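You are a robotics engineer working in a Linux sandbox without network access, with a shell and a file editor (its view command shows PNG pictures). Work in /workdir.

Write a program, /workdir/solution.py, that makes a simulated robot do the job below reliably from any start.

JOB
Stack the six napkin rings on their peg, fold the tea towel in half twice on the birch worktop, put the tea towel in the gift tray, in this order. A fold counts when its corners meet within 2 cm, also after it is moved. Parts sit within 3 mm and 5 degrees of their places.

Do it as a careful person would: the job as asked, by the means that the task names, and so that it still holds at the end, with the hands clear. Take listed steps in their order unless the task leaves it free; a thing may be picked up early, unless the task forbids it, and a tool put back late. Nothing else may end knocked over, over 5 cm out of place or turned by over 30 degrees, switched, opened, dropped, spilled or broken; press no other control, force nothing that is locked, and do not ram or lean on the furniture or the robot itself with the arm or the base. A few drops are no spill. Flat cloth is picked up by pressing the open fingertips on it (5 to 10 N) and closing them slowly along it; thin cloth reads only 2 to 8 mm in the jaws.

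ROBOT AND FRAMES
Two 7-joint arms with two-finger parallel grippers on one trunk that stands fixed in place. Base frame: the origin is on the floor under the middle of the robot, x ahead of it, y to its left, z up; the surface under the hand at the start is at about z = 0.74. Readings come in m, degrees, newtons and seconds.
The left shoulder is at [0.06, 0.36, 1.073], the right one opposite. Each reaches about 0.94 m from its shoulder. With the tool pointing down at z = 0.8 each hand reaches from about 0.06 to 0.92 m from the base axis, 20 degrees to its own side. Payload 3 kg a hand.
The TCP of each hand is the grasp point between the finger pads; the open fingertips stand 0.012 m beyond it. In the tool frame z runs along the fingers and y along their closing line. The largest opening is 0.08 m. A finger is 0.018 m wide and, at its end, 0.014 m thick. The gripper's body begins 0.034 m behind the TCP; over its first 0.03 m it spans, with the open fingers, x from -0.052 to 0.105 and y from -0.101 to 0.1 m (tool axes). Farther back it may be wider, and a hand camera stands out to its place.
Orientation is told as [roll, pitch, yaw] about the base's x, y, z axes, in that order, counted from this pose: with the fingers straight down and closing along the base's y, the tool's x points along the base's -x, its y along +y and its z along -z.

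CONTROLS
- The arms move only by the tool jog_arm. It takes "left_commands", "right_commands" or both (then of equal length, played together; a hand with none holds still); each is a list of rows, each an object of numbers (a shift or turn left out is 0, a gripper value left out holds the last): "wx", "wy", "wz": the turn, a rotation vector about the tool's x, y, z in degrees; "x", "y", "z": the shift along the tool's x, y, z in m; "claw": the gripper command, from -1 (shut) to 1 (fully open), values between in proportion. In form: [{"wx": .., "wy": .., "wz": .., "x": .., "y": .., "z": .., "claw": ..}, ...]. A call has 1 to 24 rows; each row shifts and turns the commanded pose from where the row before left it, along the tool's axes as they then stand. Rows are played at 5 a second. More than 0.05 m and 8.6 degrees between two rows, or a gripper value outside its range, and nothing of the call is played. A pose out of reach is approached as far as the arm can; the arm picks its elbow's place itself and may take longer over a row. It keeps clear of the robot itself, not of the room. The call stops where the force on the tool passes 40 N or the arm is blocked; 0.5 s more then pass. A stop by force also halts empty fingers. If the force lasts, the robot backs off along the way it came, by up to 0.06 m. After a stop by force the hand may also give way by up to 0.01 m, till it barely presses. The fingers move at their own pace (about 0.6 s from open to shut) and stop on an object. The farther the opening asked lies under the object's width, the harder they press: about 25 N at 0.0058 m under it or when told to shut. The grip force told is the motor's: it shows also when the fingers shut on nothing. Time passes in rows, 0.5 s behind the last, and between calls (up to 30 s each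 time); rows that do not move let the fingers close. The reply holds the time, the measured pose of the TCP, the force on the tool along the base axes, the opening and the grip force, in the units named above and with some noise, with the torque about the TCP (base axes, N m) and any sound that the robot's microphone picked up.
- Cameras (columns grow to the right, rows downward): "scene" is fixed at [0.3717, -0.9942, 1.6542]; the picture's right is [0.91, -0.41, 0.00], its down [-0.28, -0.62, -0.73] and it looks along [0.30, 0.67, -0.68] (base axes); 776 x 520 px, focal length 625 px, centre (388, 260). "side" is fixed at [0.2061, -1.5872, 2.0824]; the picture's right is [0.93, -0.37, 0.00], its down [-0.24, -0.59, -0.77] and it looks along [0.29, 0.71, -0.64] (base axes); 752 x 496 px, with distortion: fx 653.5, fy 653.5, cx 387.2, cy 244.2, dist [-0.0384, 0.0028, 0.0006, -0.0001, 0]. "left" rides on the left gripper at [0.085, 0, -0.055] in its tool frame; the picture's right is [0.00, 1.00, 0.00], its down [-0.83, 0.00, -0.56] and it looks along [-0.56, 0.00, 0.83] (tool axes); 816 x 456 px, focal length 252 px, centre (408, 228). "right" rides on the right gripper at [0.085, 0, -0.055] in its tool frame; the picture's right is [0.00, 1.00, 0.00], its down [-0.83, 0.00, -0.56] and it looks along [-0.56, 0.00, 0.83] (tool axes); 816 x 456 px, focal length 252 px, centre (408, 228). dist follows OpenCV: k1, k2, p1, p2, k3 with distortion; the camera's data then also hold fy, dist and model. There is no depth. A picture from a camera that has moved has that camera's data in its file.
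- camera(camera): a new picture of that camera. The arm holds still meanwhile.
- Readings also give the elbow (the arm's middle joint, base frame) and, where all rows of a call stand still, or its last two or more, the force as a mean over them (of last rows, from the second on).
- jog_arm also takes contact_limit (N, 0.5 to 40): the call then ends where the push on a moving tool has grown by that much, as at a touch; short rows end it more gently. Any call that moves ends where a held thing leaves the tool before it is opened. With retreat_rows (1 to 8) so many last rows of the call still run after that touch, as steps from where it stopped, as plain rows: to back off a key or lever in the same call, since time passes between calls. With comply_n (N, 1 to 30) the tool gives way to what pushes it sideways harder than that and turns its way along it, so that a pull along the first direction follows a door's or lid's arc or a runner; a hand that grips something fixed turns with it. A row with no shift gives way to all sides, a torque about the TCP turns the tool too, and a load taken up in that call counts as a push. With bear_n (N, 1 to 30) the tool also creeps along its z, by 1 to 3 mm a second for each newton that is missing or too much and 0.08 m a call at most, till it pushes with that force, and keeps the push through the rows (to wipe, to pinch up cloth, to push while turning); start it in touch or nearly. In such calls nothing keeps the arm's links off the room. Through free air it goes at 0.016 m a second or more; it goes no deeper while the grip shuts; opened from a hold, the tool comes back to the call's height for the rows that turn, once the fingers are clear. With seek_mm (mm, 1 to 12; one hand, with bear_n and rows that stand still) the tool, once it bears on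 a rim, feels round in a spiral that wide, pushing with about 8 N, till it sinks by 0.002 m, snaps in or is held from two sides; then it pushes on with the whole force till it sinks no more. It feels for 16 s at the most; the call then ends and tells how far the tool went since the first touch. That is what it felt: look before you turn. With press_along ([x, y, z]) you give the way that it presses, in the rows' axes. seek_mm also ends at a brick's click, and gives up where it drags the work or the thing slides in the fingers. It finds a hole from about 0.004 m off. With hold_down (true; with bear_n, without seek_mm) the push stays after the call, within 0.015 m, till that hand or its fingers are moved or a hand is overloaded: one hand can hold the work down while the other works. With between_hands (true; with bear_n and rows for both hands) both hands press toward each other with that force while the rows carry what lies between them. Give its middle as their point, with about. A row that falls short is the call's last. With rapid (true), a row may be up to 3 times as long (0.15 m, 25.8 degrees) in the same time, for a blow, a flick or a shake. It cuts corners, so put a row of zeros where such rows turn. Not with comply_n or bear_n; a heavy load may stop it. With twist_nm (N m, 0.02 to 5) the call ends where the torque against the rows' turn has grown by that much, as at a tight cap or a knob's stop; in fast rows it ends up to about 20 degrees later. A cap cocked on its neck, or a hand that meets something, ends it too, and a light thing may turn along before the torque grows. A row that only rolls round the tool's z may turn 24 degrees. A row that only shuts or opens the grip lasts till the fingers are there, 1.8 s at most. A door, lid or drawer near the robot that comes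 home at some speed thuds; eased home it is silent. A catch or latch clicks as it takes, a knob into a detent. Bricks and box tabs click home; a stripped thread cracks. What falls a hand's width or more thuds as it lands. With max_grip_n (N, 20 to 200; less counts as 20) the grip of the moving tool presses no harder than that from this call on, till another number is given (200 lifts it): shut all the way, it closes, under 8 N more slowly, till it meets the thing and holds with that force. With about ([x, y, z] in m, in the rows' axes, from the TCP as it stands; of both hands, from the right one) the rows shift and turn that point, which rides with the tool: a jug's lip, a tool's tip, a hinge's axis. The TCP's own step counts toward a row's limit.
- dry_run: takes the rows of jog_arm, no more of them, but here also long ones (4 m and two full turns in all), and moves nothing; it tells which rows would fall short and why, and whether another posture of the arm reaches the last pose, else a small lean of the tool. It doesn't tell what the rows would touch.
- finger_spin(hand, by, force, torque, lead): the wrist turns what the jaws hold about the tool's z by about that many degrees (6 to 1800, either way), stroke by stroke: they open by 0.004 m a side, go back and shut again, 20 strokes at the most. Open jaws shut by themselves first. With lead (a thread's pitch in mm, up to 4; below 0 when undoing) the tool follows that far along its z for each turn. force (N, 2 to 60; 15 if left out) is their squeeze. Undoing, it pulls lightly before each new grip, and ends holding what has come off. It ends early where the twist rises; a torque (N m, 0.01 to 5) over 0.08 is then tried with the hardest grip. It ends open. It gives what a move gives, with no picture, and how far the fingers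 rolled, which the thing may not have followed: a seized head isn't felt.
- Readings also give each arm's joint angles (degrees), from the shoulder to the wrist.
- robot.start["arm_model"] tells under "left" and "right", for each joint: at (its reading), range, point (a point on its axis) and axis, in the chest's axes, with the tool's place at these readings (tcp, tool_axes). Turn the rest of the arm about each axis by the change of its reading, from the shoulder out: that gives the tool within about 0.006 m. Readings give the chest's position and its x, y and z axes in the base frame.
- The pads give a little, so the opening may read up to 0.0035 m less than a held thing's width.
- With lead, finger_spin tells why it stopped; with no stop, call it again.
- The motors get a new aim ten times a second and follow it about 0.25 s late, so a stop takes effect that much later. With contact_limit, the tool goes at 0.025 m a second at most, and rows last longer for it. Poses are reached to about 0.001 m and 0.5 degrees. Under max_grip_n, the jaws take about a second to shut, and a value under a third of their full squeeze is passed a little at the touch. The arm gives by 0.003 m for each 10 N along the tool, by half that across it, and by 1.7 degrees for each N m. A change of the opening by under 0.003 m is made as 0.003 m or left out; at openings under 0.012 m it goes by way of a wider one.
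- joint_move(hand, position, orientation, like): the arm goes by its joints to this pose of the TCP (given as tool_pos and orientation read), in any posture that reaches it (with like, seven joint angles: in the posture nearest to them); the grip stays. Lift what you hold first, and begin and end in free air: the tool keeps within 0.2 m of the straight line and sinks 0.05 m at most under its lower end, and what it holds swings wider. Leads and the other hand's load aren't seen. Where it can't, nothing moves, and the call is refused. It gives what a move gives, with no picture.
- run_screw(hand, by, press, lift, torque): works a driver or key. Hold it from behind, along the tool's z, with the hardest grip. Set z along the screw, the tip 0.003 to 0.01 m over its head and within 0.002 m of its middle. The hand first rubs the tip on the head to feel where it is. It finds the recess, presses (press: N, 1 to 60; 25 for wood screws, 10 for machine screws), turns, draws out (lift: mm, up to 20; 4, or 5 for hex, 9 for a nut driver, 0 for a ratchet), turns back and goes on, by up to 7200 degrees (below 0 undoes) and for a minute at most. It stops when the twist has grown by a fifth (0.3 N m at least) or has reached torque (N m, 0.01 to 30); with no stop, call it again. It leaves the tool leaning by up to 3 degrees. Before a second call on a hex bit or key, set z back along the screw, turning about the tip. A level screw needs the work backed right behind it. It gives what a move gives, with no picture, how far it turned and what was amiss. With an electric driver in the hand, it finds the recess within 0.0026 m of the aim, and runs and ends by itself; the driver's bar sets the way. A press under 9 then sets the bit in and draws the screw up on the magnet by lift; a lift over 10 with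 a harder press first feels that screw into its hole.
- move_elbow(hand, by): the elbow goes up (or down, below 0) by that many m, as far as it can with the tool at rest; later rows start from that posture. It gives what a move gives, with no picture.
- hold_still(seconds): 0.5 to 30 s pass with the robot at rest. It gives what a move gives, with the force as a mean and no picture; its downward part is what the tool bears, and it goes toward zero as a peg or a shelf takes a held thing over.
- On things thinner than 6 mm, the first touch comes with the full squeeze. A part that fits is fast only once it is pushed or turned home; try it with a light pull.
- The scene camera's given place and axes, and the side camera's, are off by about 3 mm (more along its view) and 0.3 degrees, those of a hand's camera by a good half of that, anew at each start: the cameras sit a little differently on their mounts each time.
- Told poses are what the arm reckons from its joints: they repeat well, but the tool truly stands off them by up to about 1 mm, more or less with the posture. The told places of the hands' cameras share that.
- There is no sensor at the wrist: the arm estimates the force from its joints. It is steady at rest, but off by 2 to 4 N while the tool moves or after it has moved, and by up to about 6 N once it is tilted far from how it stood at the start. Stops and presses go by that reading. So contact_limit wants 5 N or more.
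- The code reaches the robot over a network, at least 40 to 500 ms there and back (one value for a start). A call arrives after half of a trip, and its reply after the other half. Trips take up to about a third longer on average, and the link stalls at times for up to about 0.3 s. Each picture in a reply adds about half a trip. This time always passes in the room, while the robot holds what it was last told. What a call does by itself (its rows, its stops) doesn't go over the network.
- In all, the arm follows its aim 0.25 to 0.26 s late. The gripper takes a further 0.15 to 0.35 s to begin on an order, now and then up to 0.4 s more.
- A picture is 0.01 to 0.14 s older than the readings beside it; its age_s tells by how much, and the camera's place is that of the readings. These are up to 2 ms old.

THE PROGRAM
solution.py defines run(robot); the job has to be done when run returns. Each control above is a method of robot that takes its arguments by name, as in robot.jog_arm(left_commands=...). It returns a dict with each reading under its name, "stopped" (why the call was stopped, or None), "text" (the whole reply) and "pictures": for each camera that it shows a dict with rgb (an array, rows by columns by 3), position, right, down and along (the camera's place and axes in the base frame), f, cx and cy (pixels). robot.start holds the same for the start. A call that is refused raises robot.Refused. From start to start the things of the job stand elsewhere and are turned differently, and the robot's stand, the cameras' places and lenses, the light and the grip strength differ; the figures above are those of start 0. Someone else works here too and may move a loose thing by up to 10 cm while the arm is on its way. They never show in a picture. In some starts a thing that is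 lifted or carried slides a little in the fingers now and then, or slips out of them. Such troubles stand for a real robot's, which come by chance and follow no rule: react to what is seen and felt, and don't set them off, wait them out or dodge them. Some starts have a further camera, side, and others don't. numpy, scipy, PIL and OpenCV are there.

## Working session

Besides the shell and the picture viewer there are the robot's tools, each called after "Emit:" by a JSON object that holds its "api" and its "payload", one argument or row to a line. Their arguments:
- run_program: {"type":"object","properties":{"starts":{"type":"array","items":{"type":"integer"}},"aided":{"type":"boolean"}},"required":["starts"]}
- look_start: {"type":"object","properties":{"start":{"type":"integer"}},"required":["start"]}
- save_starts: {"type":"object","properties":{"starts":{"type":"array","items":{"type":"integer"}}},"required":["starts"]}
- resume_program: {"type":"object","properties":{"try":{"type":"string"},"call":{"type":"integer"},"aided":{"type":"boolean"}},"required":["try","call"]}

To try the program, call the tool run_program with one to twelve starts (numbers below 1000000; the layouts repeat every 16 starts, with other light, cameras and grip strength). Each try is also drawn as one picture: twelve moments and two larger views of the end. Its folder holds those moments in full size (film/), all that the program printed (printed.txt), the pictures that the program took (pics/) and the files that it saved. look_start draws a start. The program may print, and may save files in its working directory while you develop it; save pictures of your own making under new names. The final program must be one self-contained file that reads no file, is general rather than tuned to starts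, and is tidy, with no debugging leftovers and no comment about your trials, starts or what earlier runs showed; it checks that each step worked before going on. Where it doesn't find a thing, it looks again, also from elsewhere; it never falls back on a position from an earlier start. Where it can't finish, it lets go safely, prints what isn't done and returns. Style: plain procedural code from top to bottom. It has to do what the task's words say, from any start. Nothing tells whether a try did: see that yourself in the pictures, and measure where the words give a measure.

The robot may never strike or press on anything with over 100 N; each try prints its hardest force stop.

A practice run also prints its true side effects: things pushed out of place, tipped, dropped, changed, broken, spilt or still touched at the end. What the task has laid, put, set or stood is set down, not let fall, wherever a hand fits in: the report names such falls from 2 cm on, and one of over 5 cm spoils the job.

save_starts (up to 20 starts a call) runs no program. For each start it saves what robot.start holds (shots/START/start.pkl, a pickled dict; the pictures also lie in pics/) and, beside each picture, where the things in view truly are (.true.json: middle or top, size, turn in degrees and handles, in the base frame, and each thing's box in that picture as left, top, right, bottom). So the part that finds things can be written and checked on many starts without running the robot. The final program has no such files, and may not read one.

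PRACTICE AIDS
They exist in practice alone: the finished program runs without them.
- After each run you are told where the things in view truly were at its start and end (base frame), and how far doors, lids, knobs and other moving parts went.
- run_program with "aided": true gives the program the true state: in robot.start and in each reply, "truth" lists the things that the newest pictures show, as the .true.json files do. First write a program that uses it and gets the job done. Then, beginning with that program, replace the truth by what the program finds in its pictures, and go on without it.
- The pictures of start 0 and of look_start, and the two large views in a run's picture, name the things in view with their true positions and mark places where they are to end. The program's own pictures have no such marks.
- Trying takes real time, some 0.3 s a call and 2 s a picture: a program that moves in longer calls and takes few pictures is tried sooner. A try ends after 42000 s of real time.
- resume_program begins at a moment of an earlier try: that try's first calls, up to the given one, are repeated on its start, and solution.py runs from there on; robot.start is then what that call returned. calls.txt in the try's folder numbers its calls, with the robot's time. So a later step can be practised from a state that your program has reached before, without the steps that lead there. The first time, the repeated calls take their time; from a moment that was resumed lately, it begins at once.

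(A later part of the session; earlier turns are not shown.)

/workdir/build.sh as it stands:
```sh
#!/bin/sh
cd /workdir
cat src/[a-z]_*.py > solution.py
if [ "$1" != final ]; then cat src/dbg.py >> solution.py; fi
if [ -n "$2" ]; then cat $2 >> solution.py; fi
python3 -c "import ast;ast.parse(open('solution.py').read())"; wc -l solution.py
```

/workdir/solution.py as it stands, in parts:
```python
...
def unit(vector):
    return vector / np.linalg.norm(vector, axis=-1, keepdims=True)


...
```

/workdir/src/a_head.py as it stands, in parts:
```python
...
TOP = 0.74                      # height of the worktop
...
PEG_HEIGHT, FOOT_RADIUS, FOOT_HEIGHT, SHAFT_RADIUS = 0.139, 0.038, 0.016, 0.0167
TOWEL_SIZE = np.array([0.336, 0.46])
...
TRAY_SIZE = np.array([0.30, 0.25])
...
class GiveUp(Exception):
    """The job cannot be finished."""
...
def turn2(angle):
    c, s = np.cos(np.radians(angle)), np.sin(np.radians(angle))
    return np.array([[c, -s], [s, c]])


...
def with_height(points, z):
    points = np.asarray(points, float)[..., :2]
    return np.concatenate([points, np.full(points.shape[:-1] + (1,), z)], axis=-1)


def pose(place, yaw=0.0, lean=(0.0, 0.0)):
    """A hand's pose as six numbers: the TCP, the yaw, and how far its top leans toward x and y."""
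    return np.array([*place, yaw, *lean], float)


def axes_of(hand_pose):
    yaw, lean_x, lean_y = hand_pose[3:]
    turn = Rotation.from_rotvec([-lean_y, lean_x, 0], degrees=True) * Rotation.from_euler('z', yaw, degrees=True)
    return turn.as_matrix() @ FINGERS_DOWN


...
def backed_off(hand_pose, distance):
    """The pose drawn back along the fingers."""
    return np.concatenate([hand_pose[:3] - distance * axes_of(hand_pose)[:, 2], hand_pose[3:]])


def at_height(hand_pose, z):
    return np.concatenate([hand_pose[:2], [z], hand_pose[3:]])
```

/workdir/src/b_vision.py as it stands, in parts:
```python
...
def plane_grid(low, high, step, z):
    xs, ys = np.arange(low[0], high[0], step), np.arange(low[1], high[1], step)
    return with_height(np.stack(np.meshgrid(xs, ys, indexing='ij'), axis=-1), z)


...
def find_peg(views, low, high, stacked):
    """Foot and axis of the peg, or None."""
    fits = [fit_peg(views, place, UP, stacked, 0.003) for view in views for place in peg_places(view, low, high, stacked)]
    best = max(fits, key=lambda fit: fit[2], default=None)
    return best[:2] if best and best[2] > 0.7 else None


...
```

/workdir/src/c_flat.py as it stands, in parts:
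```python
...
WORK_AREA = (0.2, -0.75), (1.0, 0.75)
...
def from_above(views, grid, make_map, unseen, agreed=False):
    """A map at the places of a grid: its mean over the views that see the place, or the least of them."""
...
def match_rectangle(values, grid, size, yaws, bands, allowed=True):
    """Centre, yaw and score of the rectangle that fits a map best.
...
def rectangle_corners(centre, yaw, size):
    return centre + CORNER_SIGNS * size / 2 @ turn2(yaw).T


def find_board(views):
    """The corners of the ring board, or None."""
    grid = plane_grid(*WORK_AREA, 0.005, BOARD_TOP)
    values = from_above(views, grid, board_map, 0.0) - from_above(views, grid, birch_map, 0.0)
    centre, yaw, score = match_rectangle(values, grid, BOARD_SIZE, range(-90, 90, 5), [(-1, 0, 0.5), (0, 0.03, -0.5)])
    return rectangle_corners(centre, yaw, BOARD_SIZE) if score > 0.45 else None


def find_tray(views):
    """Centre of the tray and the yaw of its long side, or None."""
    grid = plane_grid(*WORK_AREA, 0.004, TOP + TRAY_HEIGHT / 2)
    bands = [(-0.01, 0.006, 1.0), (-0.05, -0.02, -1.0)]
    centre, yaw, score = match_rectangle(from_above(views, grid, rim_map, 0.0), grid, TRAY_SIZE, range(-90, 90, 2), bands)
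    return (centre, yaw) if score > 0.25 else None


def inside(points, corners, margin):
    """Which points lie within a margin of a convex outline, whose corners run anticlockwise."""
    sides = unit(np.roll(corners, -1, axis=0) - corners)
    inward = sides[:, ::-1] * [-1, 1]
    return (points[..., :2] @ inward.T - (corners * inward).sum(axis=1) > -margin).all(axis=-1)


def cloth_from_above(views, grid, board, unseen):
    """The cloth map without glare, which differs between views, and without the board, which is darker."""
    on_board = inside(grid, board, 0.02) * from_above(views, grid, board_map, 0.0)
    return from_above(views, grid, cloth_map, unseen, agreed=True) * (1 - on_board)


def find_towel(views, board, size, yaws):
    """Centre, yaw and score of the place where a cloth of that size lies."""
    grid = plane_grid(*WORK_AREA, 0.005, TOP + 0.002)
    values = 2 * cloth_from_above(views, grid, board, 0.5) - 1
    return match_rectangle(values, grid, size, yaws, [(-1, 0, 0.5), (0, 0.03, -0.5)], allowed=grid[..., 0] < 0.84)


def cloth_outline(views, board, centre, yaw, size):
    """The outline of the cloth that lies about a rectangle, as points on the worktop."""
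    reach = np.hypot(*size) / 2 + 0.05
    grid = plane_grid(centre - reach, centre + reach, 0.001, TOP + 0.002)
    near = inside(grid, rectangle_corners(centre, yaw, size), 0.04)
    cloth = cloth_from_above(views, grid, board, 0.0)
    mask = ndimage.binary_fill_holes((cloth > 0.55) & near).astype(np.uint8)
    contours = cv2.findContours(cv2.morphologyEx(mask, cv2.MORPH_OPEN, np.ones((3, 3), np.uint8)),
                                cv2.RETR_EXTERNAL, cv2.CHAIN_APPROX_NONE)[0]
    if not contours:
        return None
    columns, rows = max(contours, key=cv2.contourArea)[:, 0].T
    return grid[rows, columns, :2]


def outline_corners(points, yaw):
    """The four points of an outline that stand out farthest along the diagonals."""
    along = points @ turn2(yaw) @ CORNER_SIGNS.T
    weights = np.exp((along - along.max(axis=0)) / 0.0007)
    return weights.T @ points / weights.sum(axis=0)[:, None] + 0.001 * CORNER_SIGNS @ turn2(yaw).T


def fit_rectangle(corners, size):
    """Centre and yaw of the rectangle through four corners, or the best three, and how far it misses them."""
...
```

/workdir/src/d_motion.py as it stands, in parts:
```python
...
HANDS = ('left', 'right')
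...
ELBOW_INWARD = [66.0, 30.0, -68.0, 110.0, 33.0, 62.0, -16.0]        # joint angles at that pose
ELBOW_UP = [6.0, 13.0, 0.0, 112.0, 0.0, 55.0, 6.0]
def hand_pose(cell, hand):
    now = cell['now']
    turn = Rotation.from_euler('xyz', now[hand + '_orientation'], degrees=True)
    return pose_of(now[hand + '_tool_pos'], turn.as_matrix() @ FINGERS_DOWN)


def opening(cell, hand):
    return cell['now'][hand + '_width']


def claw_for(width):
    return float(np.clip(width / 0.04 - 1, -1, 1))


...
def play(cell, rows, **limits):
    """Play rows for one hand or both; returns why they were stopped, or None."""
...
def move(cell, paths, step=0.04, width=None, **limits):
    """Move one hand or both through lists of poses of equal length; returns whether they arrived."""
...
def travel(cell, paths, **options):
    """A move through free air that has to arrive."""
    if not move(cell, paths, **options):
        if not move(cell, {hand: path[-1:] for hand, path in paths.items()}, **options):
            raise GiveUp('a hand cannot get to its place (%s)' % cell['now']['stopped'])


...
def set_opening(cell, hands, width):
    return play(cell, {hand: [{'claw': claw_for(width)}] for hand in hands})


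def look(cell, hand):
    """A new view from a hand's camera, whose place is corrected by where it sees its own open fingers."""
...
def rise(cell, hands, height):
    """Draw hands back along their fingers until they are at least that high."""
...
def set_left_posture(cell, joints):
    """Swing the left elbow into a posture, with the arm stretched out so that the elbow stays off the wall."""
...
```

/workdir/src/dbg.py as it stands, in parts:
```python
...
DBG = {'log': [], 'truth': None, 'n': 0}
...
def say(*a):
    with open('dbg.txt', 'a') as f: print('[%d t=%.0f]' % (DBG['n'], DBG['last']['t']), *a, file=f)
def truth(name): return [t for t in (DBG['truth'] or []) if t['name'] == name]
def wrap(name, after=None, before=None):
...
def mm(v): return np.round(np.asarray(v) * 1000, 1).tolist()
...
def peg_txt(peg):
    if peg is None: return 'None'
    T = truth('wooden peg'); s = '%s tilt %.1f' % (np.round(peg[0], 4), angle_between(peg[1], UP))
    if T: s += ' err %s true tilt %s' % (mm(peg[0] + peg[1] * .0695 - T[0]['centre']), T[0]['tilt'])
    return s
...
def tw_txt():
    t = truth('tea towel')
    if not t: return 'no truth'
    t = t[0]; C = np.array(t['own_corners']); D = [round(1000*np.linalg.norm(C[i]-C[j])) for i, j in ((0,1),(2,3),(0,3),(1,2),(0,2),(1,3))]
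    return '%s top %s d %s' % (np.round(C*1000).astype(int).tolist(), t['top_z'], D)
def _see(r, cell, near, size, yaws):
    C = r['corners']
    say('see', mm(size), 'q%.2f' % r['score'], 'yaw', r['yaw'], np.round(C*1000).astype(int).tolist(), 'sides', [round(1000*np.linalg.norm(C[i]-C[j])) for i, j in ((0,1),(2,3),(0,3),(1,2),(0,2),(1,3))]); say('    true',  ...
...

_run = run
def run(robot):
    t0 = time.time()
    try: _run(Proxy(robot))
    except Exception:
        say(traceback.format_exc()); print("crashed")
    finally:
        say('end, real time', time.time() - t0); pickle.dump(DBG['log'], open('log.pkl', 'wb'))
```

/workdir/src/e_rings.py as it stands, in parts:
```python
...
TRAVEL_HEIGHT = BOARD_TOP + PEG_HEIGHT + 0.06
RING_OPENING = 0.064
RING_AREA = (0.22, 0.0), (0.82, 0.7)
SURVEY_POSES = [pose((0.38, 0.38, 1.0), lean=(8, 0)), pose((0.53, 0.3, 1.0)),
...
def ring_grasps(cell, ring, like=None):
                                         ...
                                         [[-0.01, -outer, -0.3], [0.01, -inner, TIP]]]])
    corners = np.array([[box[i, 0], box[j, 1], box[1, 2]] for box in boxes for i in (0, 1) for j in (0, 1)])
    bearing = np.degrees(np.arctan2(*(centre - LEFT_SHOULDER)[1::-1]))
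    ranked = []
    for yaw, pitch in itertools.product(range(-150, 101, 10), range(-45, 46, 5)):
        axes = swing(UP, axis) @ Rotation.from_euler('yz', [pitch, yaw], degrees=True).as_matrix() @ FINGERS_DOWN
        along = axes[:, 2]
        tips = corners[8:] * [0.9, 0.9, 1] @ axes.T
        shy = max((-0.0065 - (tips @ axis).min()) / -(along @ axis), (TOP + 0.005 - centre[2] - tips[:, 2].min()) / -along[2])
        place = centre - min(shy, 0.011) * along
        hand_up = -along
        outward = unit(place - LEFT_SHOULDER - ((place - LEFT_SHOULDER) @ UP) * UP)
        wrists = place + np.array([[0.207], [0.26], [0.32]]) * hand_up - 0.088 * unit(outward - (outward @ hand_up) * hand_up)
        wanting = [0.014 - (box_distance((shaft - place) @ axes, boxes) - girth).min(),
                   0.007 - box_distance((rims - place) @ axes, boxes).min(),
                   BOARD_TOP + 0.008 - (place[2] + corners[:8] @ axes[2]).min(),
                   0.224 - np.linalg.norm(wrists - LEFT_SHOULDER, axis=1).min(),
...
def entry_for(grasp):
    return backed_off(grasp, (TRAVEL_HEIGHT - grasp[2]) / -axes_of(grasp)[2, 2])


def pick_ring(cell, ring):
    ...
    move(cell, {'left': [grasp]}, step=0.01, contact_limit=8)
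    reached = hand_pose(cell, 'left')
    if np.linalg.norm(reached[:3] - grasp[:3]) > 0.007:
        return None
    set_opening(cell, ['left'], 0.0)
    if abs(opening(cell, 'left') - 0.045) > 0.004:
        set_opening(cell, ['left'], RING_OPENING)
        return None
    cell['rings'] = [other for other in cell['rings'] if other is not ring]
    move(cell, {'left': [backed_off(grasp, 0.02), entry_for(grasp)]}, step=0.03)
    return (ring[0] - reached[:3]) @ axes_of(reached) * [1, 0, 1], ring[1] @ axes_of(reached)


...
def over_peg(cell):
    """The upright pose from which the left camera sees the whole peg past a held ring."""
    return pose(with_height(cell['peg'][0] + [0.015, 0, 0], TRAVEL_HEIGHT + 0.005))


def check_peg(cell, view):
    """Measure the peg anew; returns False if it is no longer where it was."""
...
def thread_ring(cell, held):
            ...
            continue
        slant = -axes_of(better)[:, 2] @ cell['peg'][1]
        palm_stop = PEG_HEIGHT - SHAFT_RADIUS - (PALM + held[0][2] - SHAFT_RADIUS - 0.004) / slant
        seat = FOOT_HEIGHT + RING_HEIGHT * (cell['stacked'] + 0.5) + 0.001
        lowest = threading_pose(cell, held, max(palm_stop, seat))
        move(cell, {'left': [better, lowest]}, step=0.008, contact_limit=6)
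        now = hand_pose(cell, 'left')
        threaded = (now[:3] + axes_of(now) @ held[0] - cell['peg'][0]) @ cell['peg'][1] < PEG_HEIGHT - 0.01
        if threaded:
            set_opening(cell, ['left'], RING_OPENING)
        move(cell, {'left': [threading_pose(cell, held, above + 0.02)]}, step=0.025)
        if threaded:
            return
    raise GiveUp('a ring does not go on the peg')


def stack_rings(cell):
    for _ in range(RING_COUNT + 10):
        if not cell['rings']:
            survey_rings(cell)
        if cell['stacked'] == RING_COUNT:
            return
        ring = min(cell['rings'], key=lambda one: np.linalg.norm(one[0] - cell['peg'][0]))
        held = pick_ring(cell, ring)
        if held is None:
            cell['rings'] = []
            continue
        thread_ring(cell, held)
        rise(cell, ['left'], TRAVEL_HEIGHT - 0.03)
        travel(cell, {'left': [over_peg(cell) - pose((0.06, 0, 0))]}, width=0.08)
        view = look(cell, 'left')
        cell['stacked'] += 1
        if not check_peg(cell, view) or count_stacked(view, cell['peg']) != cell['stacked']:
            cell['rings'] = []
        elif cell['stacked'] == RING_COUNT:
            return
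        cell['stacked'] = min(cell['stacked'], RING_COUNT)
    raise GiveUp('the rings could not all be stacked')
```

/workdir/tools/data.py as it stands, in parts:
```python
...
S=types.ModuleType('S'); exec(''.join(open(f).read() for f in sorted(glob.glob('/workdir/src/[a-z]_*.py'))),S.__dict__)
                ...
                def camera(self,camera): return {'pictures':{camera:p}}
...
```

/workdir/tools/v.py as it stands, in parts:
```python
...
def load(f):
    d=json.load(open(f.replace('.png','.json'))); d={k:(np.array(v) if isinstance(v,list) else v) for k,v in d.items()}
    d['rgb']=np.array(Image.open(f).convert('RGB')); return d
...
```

```bash
cd /workdir; mkdir -p old; cp src/f_towel.py old/f_towel_v1.py; cat > src/f_cloth.py <<'E'
# ---------------------------------------------------------------- seeing and handling cloth

LOOK_HEIGHT, HOVER_HEIGHT, CLEAR_HEIGHT, TOUCH_HEIGHT = 1.08, TOP + 0.12, TOP + 0.05, TOP + 0.018
HALF_SIZE, PACKET_SIZE = TOWEL_SIZE * [1, 0.5], TOWEL_SIZE * 0.5


def abreast(middle, half_gap, angle, yaws, lean=0.0):
    """Poses of both hands either side of a point; at angle zero the left hand is on the left."""
    aside, ahead = with_height(turn2(angle) @ [0, half_gap], 0.0), turn2(angle) @ [lean, 0]
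    return {'left': pose(middle + aside, angle + yaws[0], ahead), 'right': pose(middle - aside, angle + yaws[1], ahead)}


def look_down(cell, centre):
    """Views from both hands, side by side over a place."""
    rise(cell, HANDS, TRAVEL_HEIGHT)
    middle = with_height(np.clip(centre - [0.085, 0], [0.42, -0.12], [0.66, 0.14]), LOOK_HEIGHT)
    goal = abreast(middle, 0.15, 0.0, (0.0, 0.0))
    parted = {hand: at_height(hand_pose(cell, hand), LOOK_HEIGHT) for hand in HANDS}
    gap = max(0.3 - (parted['left'][1] - parted['right'][1]), 0.0)
    parted['left'][1] += gap / 2
    parted['right'][1] -= gap / 2
    travel(cell, {hand: [parted[hand], goal[hand]] for hand in HANDS}, width=0.08)
    return [look(cell, hand) for hand in HANDS]


def see_cloth(cell, near, size, tolerance, heading=0.0):
    """The towel, expected at that size near a place; looks from elsewhere if its corners do not fit the size."""
    found = []
    for shift in ((0.0, 0.0), (0.0, 0.03), (-0.04, -0.04), (0.04, 0.0)):
        cloth = find_cloth(look_down(cell, near + shift), cell['board'], size, heading)
        if cloth is None:
            continue
        if cloth['miss'] < tolerance and np.linalg.norm(cloth['centre'] - near) < 0.08:
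            return cloth
        found.append(cloth)
        near = cloth['centre']
    if not found:
        raise GiveUp('the towel was not found lying flat at %d x %d cm' % tuple(100 * size))
    return min(found, key=lambda cloth: cloth['miss'])


def see_tray(cell):
    rise(cell, ['right'], TRAVEL_HEIGHT)
    views = []
    for place in ((0.45, -0.38), (0.55, -0.45), (0.42, -0.25)):
        travel(cell, {'right': [pose((*place, LOOK_HEIGHT))]}, width=0.08)
        views.append(look(cell, 'right'))
        cell['tray'] = find_tray(views)
        if cell['tray']:
            return
    raise GiveUp('the gift tray was not found')


def free_stretch(cell):
    """The y of the tray's left edge and of the board's right edge, between which the worktop is free."""
    return rectangle_corners(*cell['tray'], TRAY_SIZE)[:, 1].max(), cell['board'][:, 1].min()


def hover(cell, places, width, cloth):
    """Bring hands from high up to just above their places; returns whether the cloth still lies as it was seen."""
    paths = {}
    for hand, place in places.items():
        now = hand_pose(cell, hand)
        paths[hand] = [np.array([place[0], now[1], now[2] - 0.04, *place[3:]]), at_height(place, HOVER_HEIGHT)]
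    travel(cell, paths, width=width)
    return bare_share([look(cell, hand) for hand in places], cloth['corners']) < 0.04


def press(cell, places, force):
    """Set the fingertips on the cloth and bear on it; returns whether they got down to it."""
    travel(cell, {hand: [at_height(place, CLEAR_HEIGHT)] for hand, place in places.items()}, step=0.03)
    move(cell, {hand: [at_height(place, TOUCH_HEIGHT)] for hand, place in places.items()}, step=0.01, contact_limit=12)
    play(cell, {hand: [{}] * 6 for hand in places}, bear_n=force)
    return all(hand_pose(cell, hand)[2] < TOP + 0.026 for hand in places)


def slide(cell, cloth, starts, ends):
    """Draw the cloth along the worktop under open fingertips; returns whether it was there to be drawn."""
    there = hover(cell, starts, 0.08, cloth) and press(cell, starts, 5)
    if there:
        move(cell, {hand: [at_height(end, hand_pose(cell, hand)[2])] for hand, end in ends.items()}, step=0.01, bear_n=5)
    rise(cell, ends, HOVER_HEIGHT)
    return there


def holds_cloth(cell, hands):
    return all(0.001 < opening(cell, hand) < 0.014 for hand in hands)


def pinch(cell, hands, force, drift=0.0):
    """Close the fingers slowly along the cloth; a drift of 1 or -1 keeps one of them on its spot."""
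    for _ in range(4):
        rows = []
        for gap in np.arange(max(opening(cell, hand) for hand in hands) - 0.006, 0.011, -0.006):
            rows += [{'y': 0.003 * drift}] * abs(drift) + [{'claw': claw_for(gap)}]
        if not play(cell, {hand: rows + [{'claw': -1.0}, {}] for hand in hands}, bear_n=force):
            break
    return holds_cloth(cell, hands)


def take_pleat(cell, cloth, places, width, force):
    """Gather a pleat in both hands; if that fails, smooth it out again and return False."""
    if not (hover(cell, places, width, cloth) and press(cell, places, force)):
        return False
    if pinch(cell, HANDS, force, 0):
        return True
    rows = [{'claw': claw_for(gap)} for gap in np.arange(width, 0.012, -0.008)[::-1]]
    play(cell, {hand: rows for hand in HANDS}, bear_n=force)
    return False


def draw(cell, paths, step=0.04):
    """Move hands that hold the towel through their poses, going on after a stop as long as they hold it."""
    for _ in range(3):
        arrived = move(cell, paths, step=step)
        if not holds_cloth(cell, paths):
            raise GiveUp('the towel slipped out of the fingers')
        if arrived:
            return
        hand, path = next(iter(paths.items()))
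        reached = np.linalg.norm(np.array(path)[:, :3] - hand_pose(cell, hand)[:3], axis=1).argmin()
        paths = {hand: path[reached:] for hand, path in paths.items()}
    raise GiveUp('the towel cannot be carried to its place (%s)' % cell['now']['stopped'])


def carry(cell, stations, half_gap, yaws, step):
    """Move both hands as if joined by a bar, through stations (x, y, z, angle, lean)."""
    stations = np.array(stations, float)
    way = []
    for begin, end in zip(stations[:-1], stations[1:]):
        length = np.linalg.norm((end - begin) * [1, 1, 1, np.radians(1.5 * half_gap), 0.003])
        way += [abreast(one[:3], half_gap, one[3], yaws, one[4]) for one in np.linspace(begin, end, int(length / step) + 2)[1:]]
    draw(cell, {hand: [poses[hand] for poses in way] for hand in HANDS})


def release_crease(cell, width, onward):
    """Open the fingers and take them off the crease in the direction of laying."""
    set_opening(cell, HANDS, width)
    beyond = {hand: hand_pose(cell, hand) + pose(onward) for hand in HANDS}
    travel(cell, {hand: [place, at_height(place, TOP + 0.06)] for hand, place in beyond.items()}, step=0.012)


E
rm src/f_towel.py; cat > src/g_towel.py <<'E'
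# ---------------------------------------------------------------- freeing the towel

TUNE = dict(lean=60.0, off=-0.0035, depth=0.150, back=0.0)


def survey_worktop(cell):
    """Find the board, the peg and the tray; returns the towel."""
    views = []
    for place in ((0.58, 0.14), (0.5, 0.14), (0.7, 0.14), (0.58, 0.02)):
        views += look_down(cell, np.array(place))
        cell['board'] = find_board(views)
        cell['peg'] = find_peg(views[-2:-1], *RING_AREA, 0)
        if cell['board'] is not None and cell['peg'] is not None:
            break
    else:
        raise GiveUp('the peg on its board was not found')
    towel = find_cloth(views, cell['board'], TOWEL_SIZE, 0.0)
    see_tray(cell)
    return see_cloth(cell, towel['centre'] if towel else np.array(place), TOWEL_SIZE, 0.025)


def lift_peg(cell):
    """Raise the empty peg a few millimetres; returns the pose at which it was gripped, or None."""
    for _ in range(3):
        travel(cell, {'left': [at_height(over_peg(cell), LOOK_HEIGHT), over_peg(cell)]}, width=0.08)
        if not check_peg(cell, look(cell, 'left')):
            continue
        foot, axis = cell['peg']
        grasp = pose(foot + (PEG_HEIGHT - 0.024) * axis)
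        travel(cell, {'left': [backed_off(grasp, 0.045)]}, width=0.06)
        if move(cell, {'left': [grasp]}, step=0.01, contact_limit=8):
            set_opening(cell, ['left'], 0.0)
            if abs(opening(cell, 'left') - 2 * SHAFT_RADIUS) < 0.005:
                move(cell, {'left': [backed_off(grasp, 0.005)]}, step=0.003)
                return grasp
        set_opening(cell, ['left'], 0.06)
        rise(cell, ['left'], TRAVEL_HEIGHT)
    raise GiveUp('the peg cannot be lifted off the towel')


def set_peg_down(cell, grasp):
    move(cell, {'left': [backed_off(grasp, -0.002)]}, step=0.002, contact_limit=6)
    set_opening(cell, ['left'], 0.06)
    rise(cell, ['left'], TRAVEL_HEIGHT)


def under_peg(cell, towel):
    return inside(cell['peg'][0], rectangle_corners(towel['centre'], towel['yaw'], TOWEL_SIZE), FOOT_RADIUS + 0.012)


def free_towel(cell, towel):
    """Draw the towel lengthwise off the board, lifting the peg meanwhile if it stands on the towel."""
    for _ in range(4):
        tray_edge, board_edge = free_stretch(cell)
        frame = turn2(towel['yaw'])
        right_edge = rectangle_corners(towel['centre'], towel['yaw'], TOWEL_SIZE)[:, 1].min()
        distance = min(towel['centre'][1] - (tray_edge + board_edge) / 2, right_edge - tray_edge - 0.01) / frame[1, 1]
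        if distance < 0.02:
            return towel
        grasp = lift_peg(cell) if under_peg(cell, towel) else None
        start, end = ({'right': pose(with_height(towel['centre'] + frame @ [0, -0.19 - more], TOP), towel['yaw'] + 90)}
                      for more in (0.0, distance))
        drawn = slide(cell, towel, start, end)
        if grasp is not None:
            set_peg_down(cell, grasp)
        towel = see_cloth(cell, towel['centre'] - drawn * distance * frame[:, 1], TOWEL_SIZE, 0.025)
    raise GiveUp('the towel cannot be drawn off the board')


# ---------------------------------------------------------------- folding the towel

def work_line(cell):
    """The x along which the towel is folded: as near as the worktop's edge allows, so that both hands reach it."""
    return max(cell['edges'][0] + 0.18, 0.535)


def square_towel(cell, towel):
    """Draw the towel by its near edge to where both hands reach all of it, turning it square; returns it as seen there."""
    for _ in range(4):
        goal = np.array([work_line(cell), np.clip(np.mean(free_stretch(cell)), *(towel['centre'][1] + [-0.03, 0.03]))])
        if np.abs(towel['centre'] - goal).max() < 0.025 and abs(towel['yaw']) < 5:
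            return towel if towel['miss'] < 0.005 else see_cloth(cell, towel['centre'], TOWEL_SIZE, 0.005)
        left_now = (towel['centre'] + turn2(towel['yaw']) @ [-0.14, 0])[1]
        left = np.clip(cell['peg'][0][1] - 0.15 - max(left_now, goal[1]), 0.09, 0.16)
        starts, ends = (abreast(with_height(centre + turn2(yaw) @ [-0.14, (left - 0.16) / 2], TOP), (left + 0.16) / 2, yaw, (0.0, 0.0))
                        for centre, yaw in ((towel['centre'], towel['yaw']), (goal, 0.0)))
        towel = see_cloth(cell, goal if slide(cell, towel, starts, ends) else towel['centre'], TOWEL_SIZE, 0.01)
    raise GiveUp('the towel cannot be laid square for folding')


def first_fold(cell, near):
    """Lift the towel by its middle line, so that its halves hang together, and lay it down again toward the right.

    The hands lean as the hems land, which keeps the upper half from coming out longer. Returns where the towel lies.
    """
    half_gap, yaws = 0.138, (90.0, 90.0)
    for _ in range(3):
        towel = square_towel(cell, free_towel(cell, see_cloth(cell, near, TOWEL_SIZE, 0.025)))
        near, angle = towel['centre'] + turn2(towel['yaw']) @ [0, -0.001], towel['yaw'] - 90
        if take_pleat(cell, towel, abreast(with_height(near, TOP), half_gap, angle, yaws), 0.04, 7):
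            break
    else:
        raise GiveUp('the towel cannot be picked up for the first fold')
    x, y = work_line(cell), min(free_stretch(cell)[1] - 0.03, cell['peg'][0][1] - 0.1, 0.205)
    lean, high = TUNE['lean'], TOP + 0.255
    lay = [(x, y - onward, TOP + height, -90, leaning) for onward, height, leaning in
           ((0.0, 0.24, lean), (0.095, 0.205, lean), (0.205, 0.12, 0.75 * lean), (0.265, 0.05, 10), (0.28, 0.027, 0))]
    carry(cell, [(*near, TOP + 0.014, angle, 0), (*near, high, angle, 0)], half_gap, yaws, 0.018)
    carry(cell, [(*near, high, angle, 0), (x, y, high, -90, lean), lay[0]], half_gap, yaws, 0.012)
    cell['now'] = cell['robot'].hold_still(seconds=1.5)
    carry(cell, lay, half_gap, yaws, 0.018)
    release_crease(cell, 0.02, (0.0, -0.03, 0.0))
    return np.array([x, y - 0.185])


def second_fold(cell, near):
    """The same across the first fold, laid down away from the robot. Returns where the towel lies."""
    half_gap, yaws = 0.088, (-90.0, 90.0)
    for _ in range(3):
        towel = see_cloth(cell, near, HALF_SIZE, 0.012)
        if towel['miss'] > 0.03:
            raise GiveUp('the halves of the towel do not meet after the first fold')
        far, close = towel['corners'][2:]
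        angle = np.degrees(np.arctan2(*(far - close)[::-1]))
        near = (far + close) / 2 + turn2(angle) @ [TUNE['off'], -0.025 - half_gap]
        if take_pleat(cell, towel, abreast(with_height(near, TOP), half_gap, angle, yaws), 0.08, 10):
            break
    else:
        raise GiveUp('the towel cannot be picked up for the second fold')
    x, y, high = work_line(cell) - 0.125, near[1], TOP + 0.185
    lay = [(x + onward, y, TOP + height, 0, 0) for onward, height in ((0.0, 0.185), (0.12, 0.14), (0.23, 0.06), (0.27, 0.025))]
    carry(cell, [(*near, TOP + 0.014, angle, 0), (*near, high, angle, 0), lay[0]], half_gap, yaws, 0.014)
    cell['now'] = cell['robot'].hold_still(seconds=1.0)
    carry(cell, lay, half_gap, yaws, 0.016)
    release_crease(cell, 0.035, (0.035, 0.0, 0.005))
    return np.array([x + 0.2, y])


# ---------------------------------------------------------------- putting the towel in the tray

def see_packet(cell, near, heading):
    """The folded towel and the tray in the right hand's views; the towel's yaw points from its hems to its last crease."""
    rise(cell, ['right'], TRAVEL_HEIGHT)
    for shift in ((-0.09, -0.06), (-0.12, 0.0), (-0.05, -0.12)):
        travel(cell, {'right': [pose((*(near + shift), LOOK_HEIGHT - 0.03))]}, width=0.08)
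        views = [look(cell, 'right')]
        packet = find_cloth(views, cell['board'], PACKET_SIZE, heading)
        if packet and np.linalg.norm(packet['centre'] - near) < 0.08:
            return packet
        near = packet['centre'] if packet else near
    raise GiveUp('the folded towel was not found')


def lay_before_tray(cell, packet):
    """Slide the folded towel until its last crease faces the tray's long wall; returns it as seen there."""
    for _ in range(4):
        see_tray(cell)
        centre, heading = cell['tray'][0], cell['tray'][1] - 90
        goal = centre - 0.275 * turn2(heading)[:, 0]
        if np.linalg.norm(packet['centre'] - goal) < 0.018 and abs(packet['yaw'] - heading) < 7:
            return packet
        start, end = ({'right': pose(with_height(middle - 0.01 * turn2(yaw)[:, 0], TOP), yaw)}
                      for middle, yaw in ((packet['centre'], packet['yaw']), (goal, heading)))
        if slide(cell, packet, start, end):
            packet = see_packet(cell, goal, heading)
        else:
            packet = see_packet(cell, packet['centre'], packet['yaw'])
    raise GiveUp('the folded towel cannot be slid to the tray')


def put_in_tray(cell, packet):
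    """Take the folded towel by its last crease and draw it over the tray's wall and down into it."""
    travel(cell, {'left': [pose((0.55, 0.3, LOOK_HEIGHT))]})
    for depth in TUNE['depth'] - np.array([0.0, 0.006, 0.012, 0.018]):
        packet = lay_before_tray(cell, packet)
        offsets = (packet['outline'] - packet['centre']) @ turn2(packet['yaw'])
        hems = np.median(offsets[(np.abs(offsets[:, 1]) < 0.08) & (offsets[:, 0] < -0.04), 0])
        spot = packet['centre'] + turn2(packet['yaw']) @ [hems + depth + 0.0225, 0]
        place = {'right': pose(with_height(spot, TOP), packet['yaw'] + 90)}
        if hover(cell, place, 0.045, packet) and press(cell, place, 9) and pinch(cell, ['right'], 9, 1):
            break
        set_opening(cell, ['right'], 0.03)
        packet = see_packet(cell, packet['centre'], packet['yaw'])
    else:
        raise GiveUp('the folded towel cannot be picked up')
    centre, heading = cell['tray'][0], cell['tray'][1] - 90
    ahead, last = turn2(heading)[:, 0], depth - 0.078
    path = [pose(with_height(centre + onward * ahead, TOP + height), heading + 90, TUNE['back'] * share * ahead)
            for onward, height, share in ((-0.09, 0.06, 1), (last - 0.05, 0.05, 1), (last, 0.028, 0))]
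    draw(cell, {'right': [at_height(hand_pose(cell, 'right'), TOP + 0.06)] + path}, step=0.01)
    set_opening(cell, ['right'], 0.03)
    settle_in_tray(cell)


def settle_in_tray(cell):
    """Check that all of the towel lies inside the tray, and draw it to the middle if it does not."""
    for _ in range(3):
        see_tray(cell)
        centre, heading = cell['tray'][0], cell['tray'][1] - 90
        packet = see_packet(cell, centre + [0, 0.06], heading)
        if inside(packet['corners'], rectangle_corners(*cell['tray'], TRAY_SIZE), 0.0).all():
            return
        start, end = ({'right': pose(with_height(middle, TOP), yaw)}
                      for middle, yaw in ((packet['centre'], packet['yaw']), (centre, heading)))
        if not inside(packet['centre'], rectangle_corners(*cell['tray'], TRAY_SIZE), -0.06):
            break
        slide(cell, packet, start, end)
    raise GiveUp('the towel does not lie wholly inside the tray')


E
cat > src/z_run.py <<'E'
# ---------------------------------------------------------------- the job

def let_go(cell):
    """Set down whatever the hands hold, open them and draw them up."""
    holding = [hand for hand in HANDS if 0.001 < opening(cell, hand) < 0.05 and cell['now'][hand + '_grip_force'] > 5]
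    if holding:
        move(cell, {hand: [at_height(hand_pose(cell, hand), TOP + 0.022)] for hand in holding}, contact_limit=6)
        set_opening(cell, holding, 0.06)
    for hand in HANDS:
        now = hand_pose(cell, hand)
        move(cell, {hand: [at_height(now, max(now[2], TRAVEL_HEIGHT))]}, step=0.02)


def run(robot):
    cell = {'robot': robot, 'now': robot.start, 'mount': {'left': [], 'right': []},
            'edges': None, 'board': None, 'tray': None, 'peg': None, 'stacked': 0, 'rings': []}
    to_do = ['stacking the rings', 'folding the towel', 'putting the towel in the tray']
    try:
        travel(cell, {'right': [pose((0.5, -0.2, LOOK_HEIGHT))]})
        set_left_posture(cell, ELBOW_UP)
        towel = free_towel(cell, survey_worktop(cell))

        travel(cell, {'right': [pose((0.48, -0.35, LOOK_HEIGHT))]})
        set_left_posture(cell, ELBOW_INWARD)
        stack_rings(cell)
        to_do.pop(0)

        set_left_posture(cell, ELBOW_UP)
        see_tray(cell)
        packet = see_cloth(cell, second_fold(cell, first_fold(cell, towel['centre'])), PACKET_SIZE, 0.025)
        if packet['miss'] > 0.04:
            raise GiveUp('the corners of the towel do not meet after the second fold')
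        to_do.pop(0)

        put_in_tray(cell, packet)
        print('Done: the rings are on the peg and the folded towel lies in the tray.')
    except (GiveUp, robot.Refused) as trouble:
        let_go(cell)
        print('Not done: %s, because %s.' % (', '.join(to_do), trouble))
E
python3 - <<'E'
p='/workdir/src/c_flat.py'; s=open(p).read()
a=s.index('def find_towel'); b=s.index('def cloth_outline')
s=s[:a]+s[b:]
s+='''def find_cloth(views, board, size, heading):
    """A cloth of that size, turned within 45 degrees of a heading, or None.

    Gives its centre, yaw, outline and corners, and how far the corners miss the size.
    """
    grid = plane_grid(*WORK_AREA, 0.005, TOP + 0.002)
    values = 2 * cloth_from_above(views, grid, board, 0.5) - 1
    centre, yaw, score = match_rectangle(values, grid, size, heading + np.arange(-45, 46, 3), [(-1, 0, 0.5), (0, 0.03, -0.5)],
                                         allowed=grid[..., 0] < 0.84)
    points = cloth_outline(views, board, centre, yaw, size) if score > 0.5 else None
    if points is None:
        return None
    corners = outline_corners(points, yaw)
    fitted_centre, fitted_yaw, miss = fit_rectangle(corners, size)
    if miss < 0.012:
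        centre, yaw = fitted_centre, fitted_yaw
    else:
        corners = corners if miss < 0.03 else rectangle_corners(centre, yaw, size)
    return {'centre': centre, 'yaw': yaw, 'outline': points, 'corners': corners, 'miss': miss}


def bare_share(views, corners):
    """How much of what is seen well inside a cloth's corners shows the bare worktop."""
    grid = plane_grid(corners.min(axis=0), corners.max(axis=0), 0.003, TOP + 0.002)
    birch = from_above(views, grid, birch_map, np.nan)
    seen = inside(grid, corners, -0.02) & ~np.isnan(birch)
    bare = ndimage.binary_opening(seen & (np.nan_to_num(birch) > 0.4), np.ones((3, 3)))
    return bare.sum() / max(seen.sum(), 1)


'''
open(p,'w').write(s)
p='/workdir/src/e_rings.py'; s=open(p).read()
s=s.replace("RING_AREA = (0.22, 0.0), (0.82, 0.7)","RING_AREA = (0.22, -0.08), (0.82, 0.7)").replace("(TOP + 0.005 - centre[2]","(TOP + 0.007 - centre[2]")
open(p,'w').write(s)
E
grep -n "gift tray\|yaw" /dev/null; python3 - <<'E'
import sys; sys.path.insert(0,'/workdir/tools'); import os; os.chdir('/workdir')
from data import *
p=S.pose((0,0,0),-90+90); d=S.turn2(-90)[:,0]; print('drift sign', -np.sign(S.axes_of(p)[:2,1]@d))
E
```

```text
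drift sign 1.0
```

```bash
cd /workdir; python3 - <<'E'
p='/workdir/src/g_towel.py'; s=open(p).read()
s=s.replace("grasp = lift_peg(cell) if under_peg(cell, towel) else None","grasp = lift_peg(cell) if under_peg(cell, towel) and not cell['stacked'] else None")
s=s.replace("((-0.09, -0.06), (-0.12, 0.0), (-0.05, -0.12))","((-0.09, 0.05), (-0.12, 0.0), (-0.05, -0.06))").replace("see_packet(cell, centre + [0, 0.06], heading)","see_packet(cell, centre, heading)")
s=s.replace('''"""The folded towel and the tray in the right hand's views; the towel's yaw points from its hems to its last crease."""''','''"""The folded towel as the right hand sees it; its yaw points from its hems to its last crease."""''')
open(p,'w').write(s)
p='/workdir/src/e_rings.py'; s=open(p).read()
s=s.replace("""    cell['rings'] = [other for other in cell['rings'] if other is not ring]
    move(""","""    cell['rings'] = [other for other in cell['rings'] if other is not ring]
    cell['picked at'] = grasp
    move(""")
s=s.replace("""        if threaded:
            return
    raise GiveUp('a ring does not go on the peg')
""","""        if threaded:
            return
    put_ring_back(cell)


def put_ring_back(cell):
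    grasp = cell['picked at']
    rise(cell, ['left'], TRAVEL_HEIGHT)
    travel(cell, {'left': [entry_for(grasp), backed_off(grasp, 0.03)]}, step=0.03)
    move(cell, {'left': [grasp]}, step=0.01, contact_limit=6)
    set_opening(cell, ['left'], RING_OPENING)
""")
s=s.replace("""        ring = min(cell['rings'], key""","""        if cell['now']['left_elbow'][1] > cell['edges'][1] - 0.2:
            set_left_posture(cell, ELBOW_INWARD)
        ring = min(cell['rings'], key""")
open(p,'w').write(s)
p='/workdir/src/dbg.py'; s=open(p).read()
a=s.index('def _see('); b=s.index('_run = run')
s=s[:a]+'''import os
START = int(os.getcwd().split('start')[-1].split('_')[0]) if 'start' in os.getcwd() else 0
def aided(): return DBG['truth'] is not None
def snap(cell, cam='scene'): cell['robot'].camera(camera=cam)
def true_corners(cell, cam='scene'):
    if not aided(): return None
    if cam: snap(cell, cam)
    t = truth('tea towel')
    return np.array(t[0]['own_corners']) if t else None
def ints(v): return np.round(np.asarray(v) * 1000).astype(int).tolist()
def stage(cell, tag):
    C = true_corners(cell)
    if C is None: return say(tag, 'w', mm([opening(cell, h) for h in HANDS]))
    L, R = hand_pose(cell, 'left')[:3], hand_pose(cell, 'right')[:3]; u = unit((L - R)[:2]); v = np.array([u[1], -u[0]])
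    say(tag, 'across', ints((C[:, :2] - L[:2]) @ v), 'along', ints((C[:, :2] - L[:2]) @ u), 'z', ints(C[:, 2] - .74), 'w', mm([opening(cell, h) for h in HANDS]))
def rel(cell, tag, heading, cam='scene'):
    C = true_corners(cell, cam)
    if C is None: return
    q = (C[:, :2] - C[:, :2].mean(0)) @ turn2(heading)
    say('REL', tag, 'long', ints(-q[:, 0]), 'side', ints(q[:, 1]), 'max', round(1000 * max(np.linalg.norm(a - b) for a in C for b in C)), 'top', round(truth('tea towel')[0]['top_z'] * 1000 - 740))
def cloth_txt(r): return '%s yaw %.1f miss %.0f' % (ints(r['centre']), r['yaw'], 1000 * r['miss'])
wrap('see_cloth', lambda r, cell, near, size, *a: say('see', ints(size), cloth_txt(r), ints(r['corners']), 'true', tw_txt()))
wrap('see_packet', lambda r, cell, near, heading: say('packet', cloth_txt(r), 'near', ints(near), round(heading)))
wrap('see_tray', lambda r, cell: say('tray', ints(cell['tray'][0]), cell['tray'][1], [(t['top'], t['yaw']) for t in truth('gift tray') if 'top' in t]))
wrap('survey_worktop', lambda r, cell: say('worktop board', ints(cell['board'].mean(0)), 'peg', peg_txt(cell['peg'])))
wrap('bare_share', lambda r, views, corners: say('bare %.3f' % r))
wrap('lift_peg', lambda r, cell: say('peg lifted', opening(cell, 'left'), cell['now']['left_force']))
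wrap('press', lambda r, cell, places, force: r or say('PRESS failed', [hand_pose(cell, h) for h in places]))
wrap('set_left_posture', lambda r, cell, joints: say('posture', joints[0], cell['now']['left_elbow']))
def _pinch(r, cell, hands, force, drift):
    if len(hands) == 2:
        stage(cell, 'pinch%d' % (1 + (force > 8)))
        if force > 8 and aided(): snap(cell, 'left')
    else: say('grip', r, mm(opening(cell, 'right')))
wrap('pinch', _pinch)
def _fold1(r, cell, near):
    C = true_corners(cell)
    if C is not None: say('PAIR c0-c3', ints(C[0, :2] - C[3, :2]), 'c1-c2', ints(C[1, :2] - C[2, :2]))
wrap('first_fold', _fold1)
wrap('second_fold', lambda r, cell, near: rel(cell, 'free', 0))
wrap('settle_in_tray', lambda r, cell: rel(cell, 'end', cell['tray'][1] - 90, None))

'''+s[b:]
s=s.replace("    t0 = time.time()\n","    t0 = time.time(); say('CFG', TUNE) if not DBG.__setitem__('last', robot.start) else 0\n")
open(p,'w').write(s)
E
cat > tools/chk.py <<'E'
import sys; sys.path.insert(0,'tools')
from data import *
for s in range(16):
    th={}
    for f in sorted(glob.glob(f'shots/{s}/pics/000_*.true.json')+glob.glob(f'shots/{s+16}/pics/000_*.true.json')):
        for t in json.load(open(f))['things']: th[(t['name'],'top' in t)]=t
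    tw=th['tea towel',False]; C=np.array(tw['corners'])[:,:2]; m=C.mean(0); C=C[np.argsort(np.arctan2(*(C-m).T[::-1]))]
    c,yaw,_=S.fit_rectangle(C,S.TOWEL_SIZE); tr=th['gift tray',True]; peg=np.array(th['wooden peg',False]['centre'][:2]); b=th['ring board',False]['centre']
    te=S.rectangle_corners(np.array(tr['top'][:2]),tr['yaw']+90,S.TRAY_SIZE)[:,1].max(); be=b[1]-.08; F=S.turn2(yaw)
    d=min(c[1]-(te+be)/2,C[:,1].min()-te-.01)/F[1,1]; c2=c-d*F[:,1]
    print(s,'yaw %.0f pull %.3f'%(yaw,d),'tray %.3f board %.3f'%(te,be),'peg',peg,'gap before %.3f after %.3f'%(((peg-c)@F)[1]-.23-.038,((peg-c2)@F)[1]-.23-.038),'centre after',c2.round(3))
E
python3 tools/chk.py; echo "TUNE['back'] = -20.0 * (START % 2)" > /tmp/x.py; ./build.sh dbg /tmp/x.py; python3 -m pyflakes solution.py 2>/dev/null | head
```

```text
0 yaw -13 pull 0.079 tray -0.281 board 0.275 peg [0.67  0.355] gap before 0.004 after 0.083 centre after [ 0.663 -0.003]
1 yaw -0 pull 0.096 tray -0.339 board 0.225 peg [0.57  0.305] gap before -0.003 after 0.093 centre after [ 0.688 -0.057]
2 yaw 5 pull 0.119 tray -0.366 board 0.225 peg [0.57  0.303] gap before -0.011 after 0.108 centre after [ 0.616 -0.071]
3 yaw -11 pull 0.133 tray -0.307 board 0.275 peg [0.636 0.339] gap before -0.061 after 0.072 centre after [ 0.685 -0.016]
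4 yaw -1 pull 0.114 tray -0.257 board 0.325 peg [0.619 0.398] gap before -0.019 after 0.095 centre after [0.645 0.034]
5 yaw -3 pull 0.045 tray -0.259 board 0.275 peg [0.57  0.355] gap before 0.033 after 0.078 centre after [0.588 0.008]
6 yaw -14 pull 0.096 tray -0.183 board 0.375 peg [0.57  0.455] gap before -0.009 after 0.087 centre after [0.544 0.096]
7 yaw 0 pull 0.117 tray -0.322 board 0.225 peg [0.614 0.282] gap before -0.054 after 0.062 centre after [ 0.649 -0.048]
8 yaw -13 pull 0.099 tray -0.186 board 0.375 peg [0.554 0.444] gap before -0.034 after 0.065 centre after [0.585 0.094]
9 yaw -5 pull 0.084 tray -0.281 board 0.275 peg [0.67  0.355] gap before 0.007 after 0.091 centre after [ 0.646 -0.003]
10 yaw 3 pull 0.092 tray -0.204 board 0.375 peg [0.57  0.455] gap before 0.015 after 0.107 centre after [0.671 0.085]
11 yaw -6 pull 0.108 tray -0.330 board 0.225 peg [0.664 0.285] gap before -0.043 after 0.064 centre after [ 0.697 -0.053]
12 yaw -15 pull 0.114 tray -0.192 board 0.375 peg [0.647 0.46 ] gap before -0.029 after 0.085 centre after [0.662 0.091]
13 yaw -13 pull 0.086 tray -0.289 board 0.275 peg [0.67  0.355] gap before 0.008 after 0.093 centre after [ 0.631 -0.007]
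14 yaw -7 pull 0.075 tray -0.349 board 0.225 peg [0.67  0.305] gap before 0.023 after 0.098 centre after [ 0.661 -0.062]
15 yaw -7 pull 0.071 tray -0.283 board 0.225 peg [0.615 0.294] gap before -0.026 after 0.045 centre after [ 0.629 -0.024]
1356 solution.py
```

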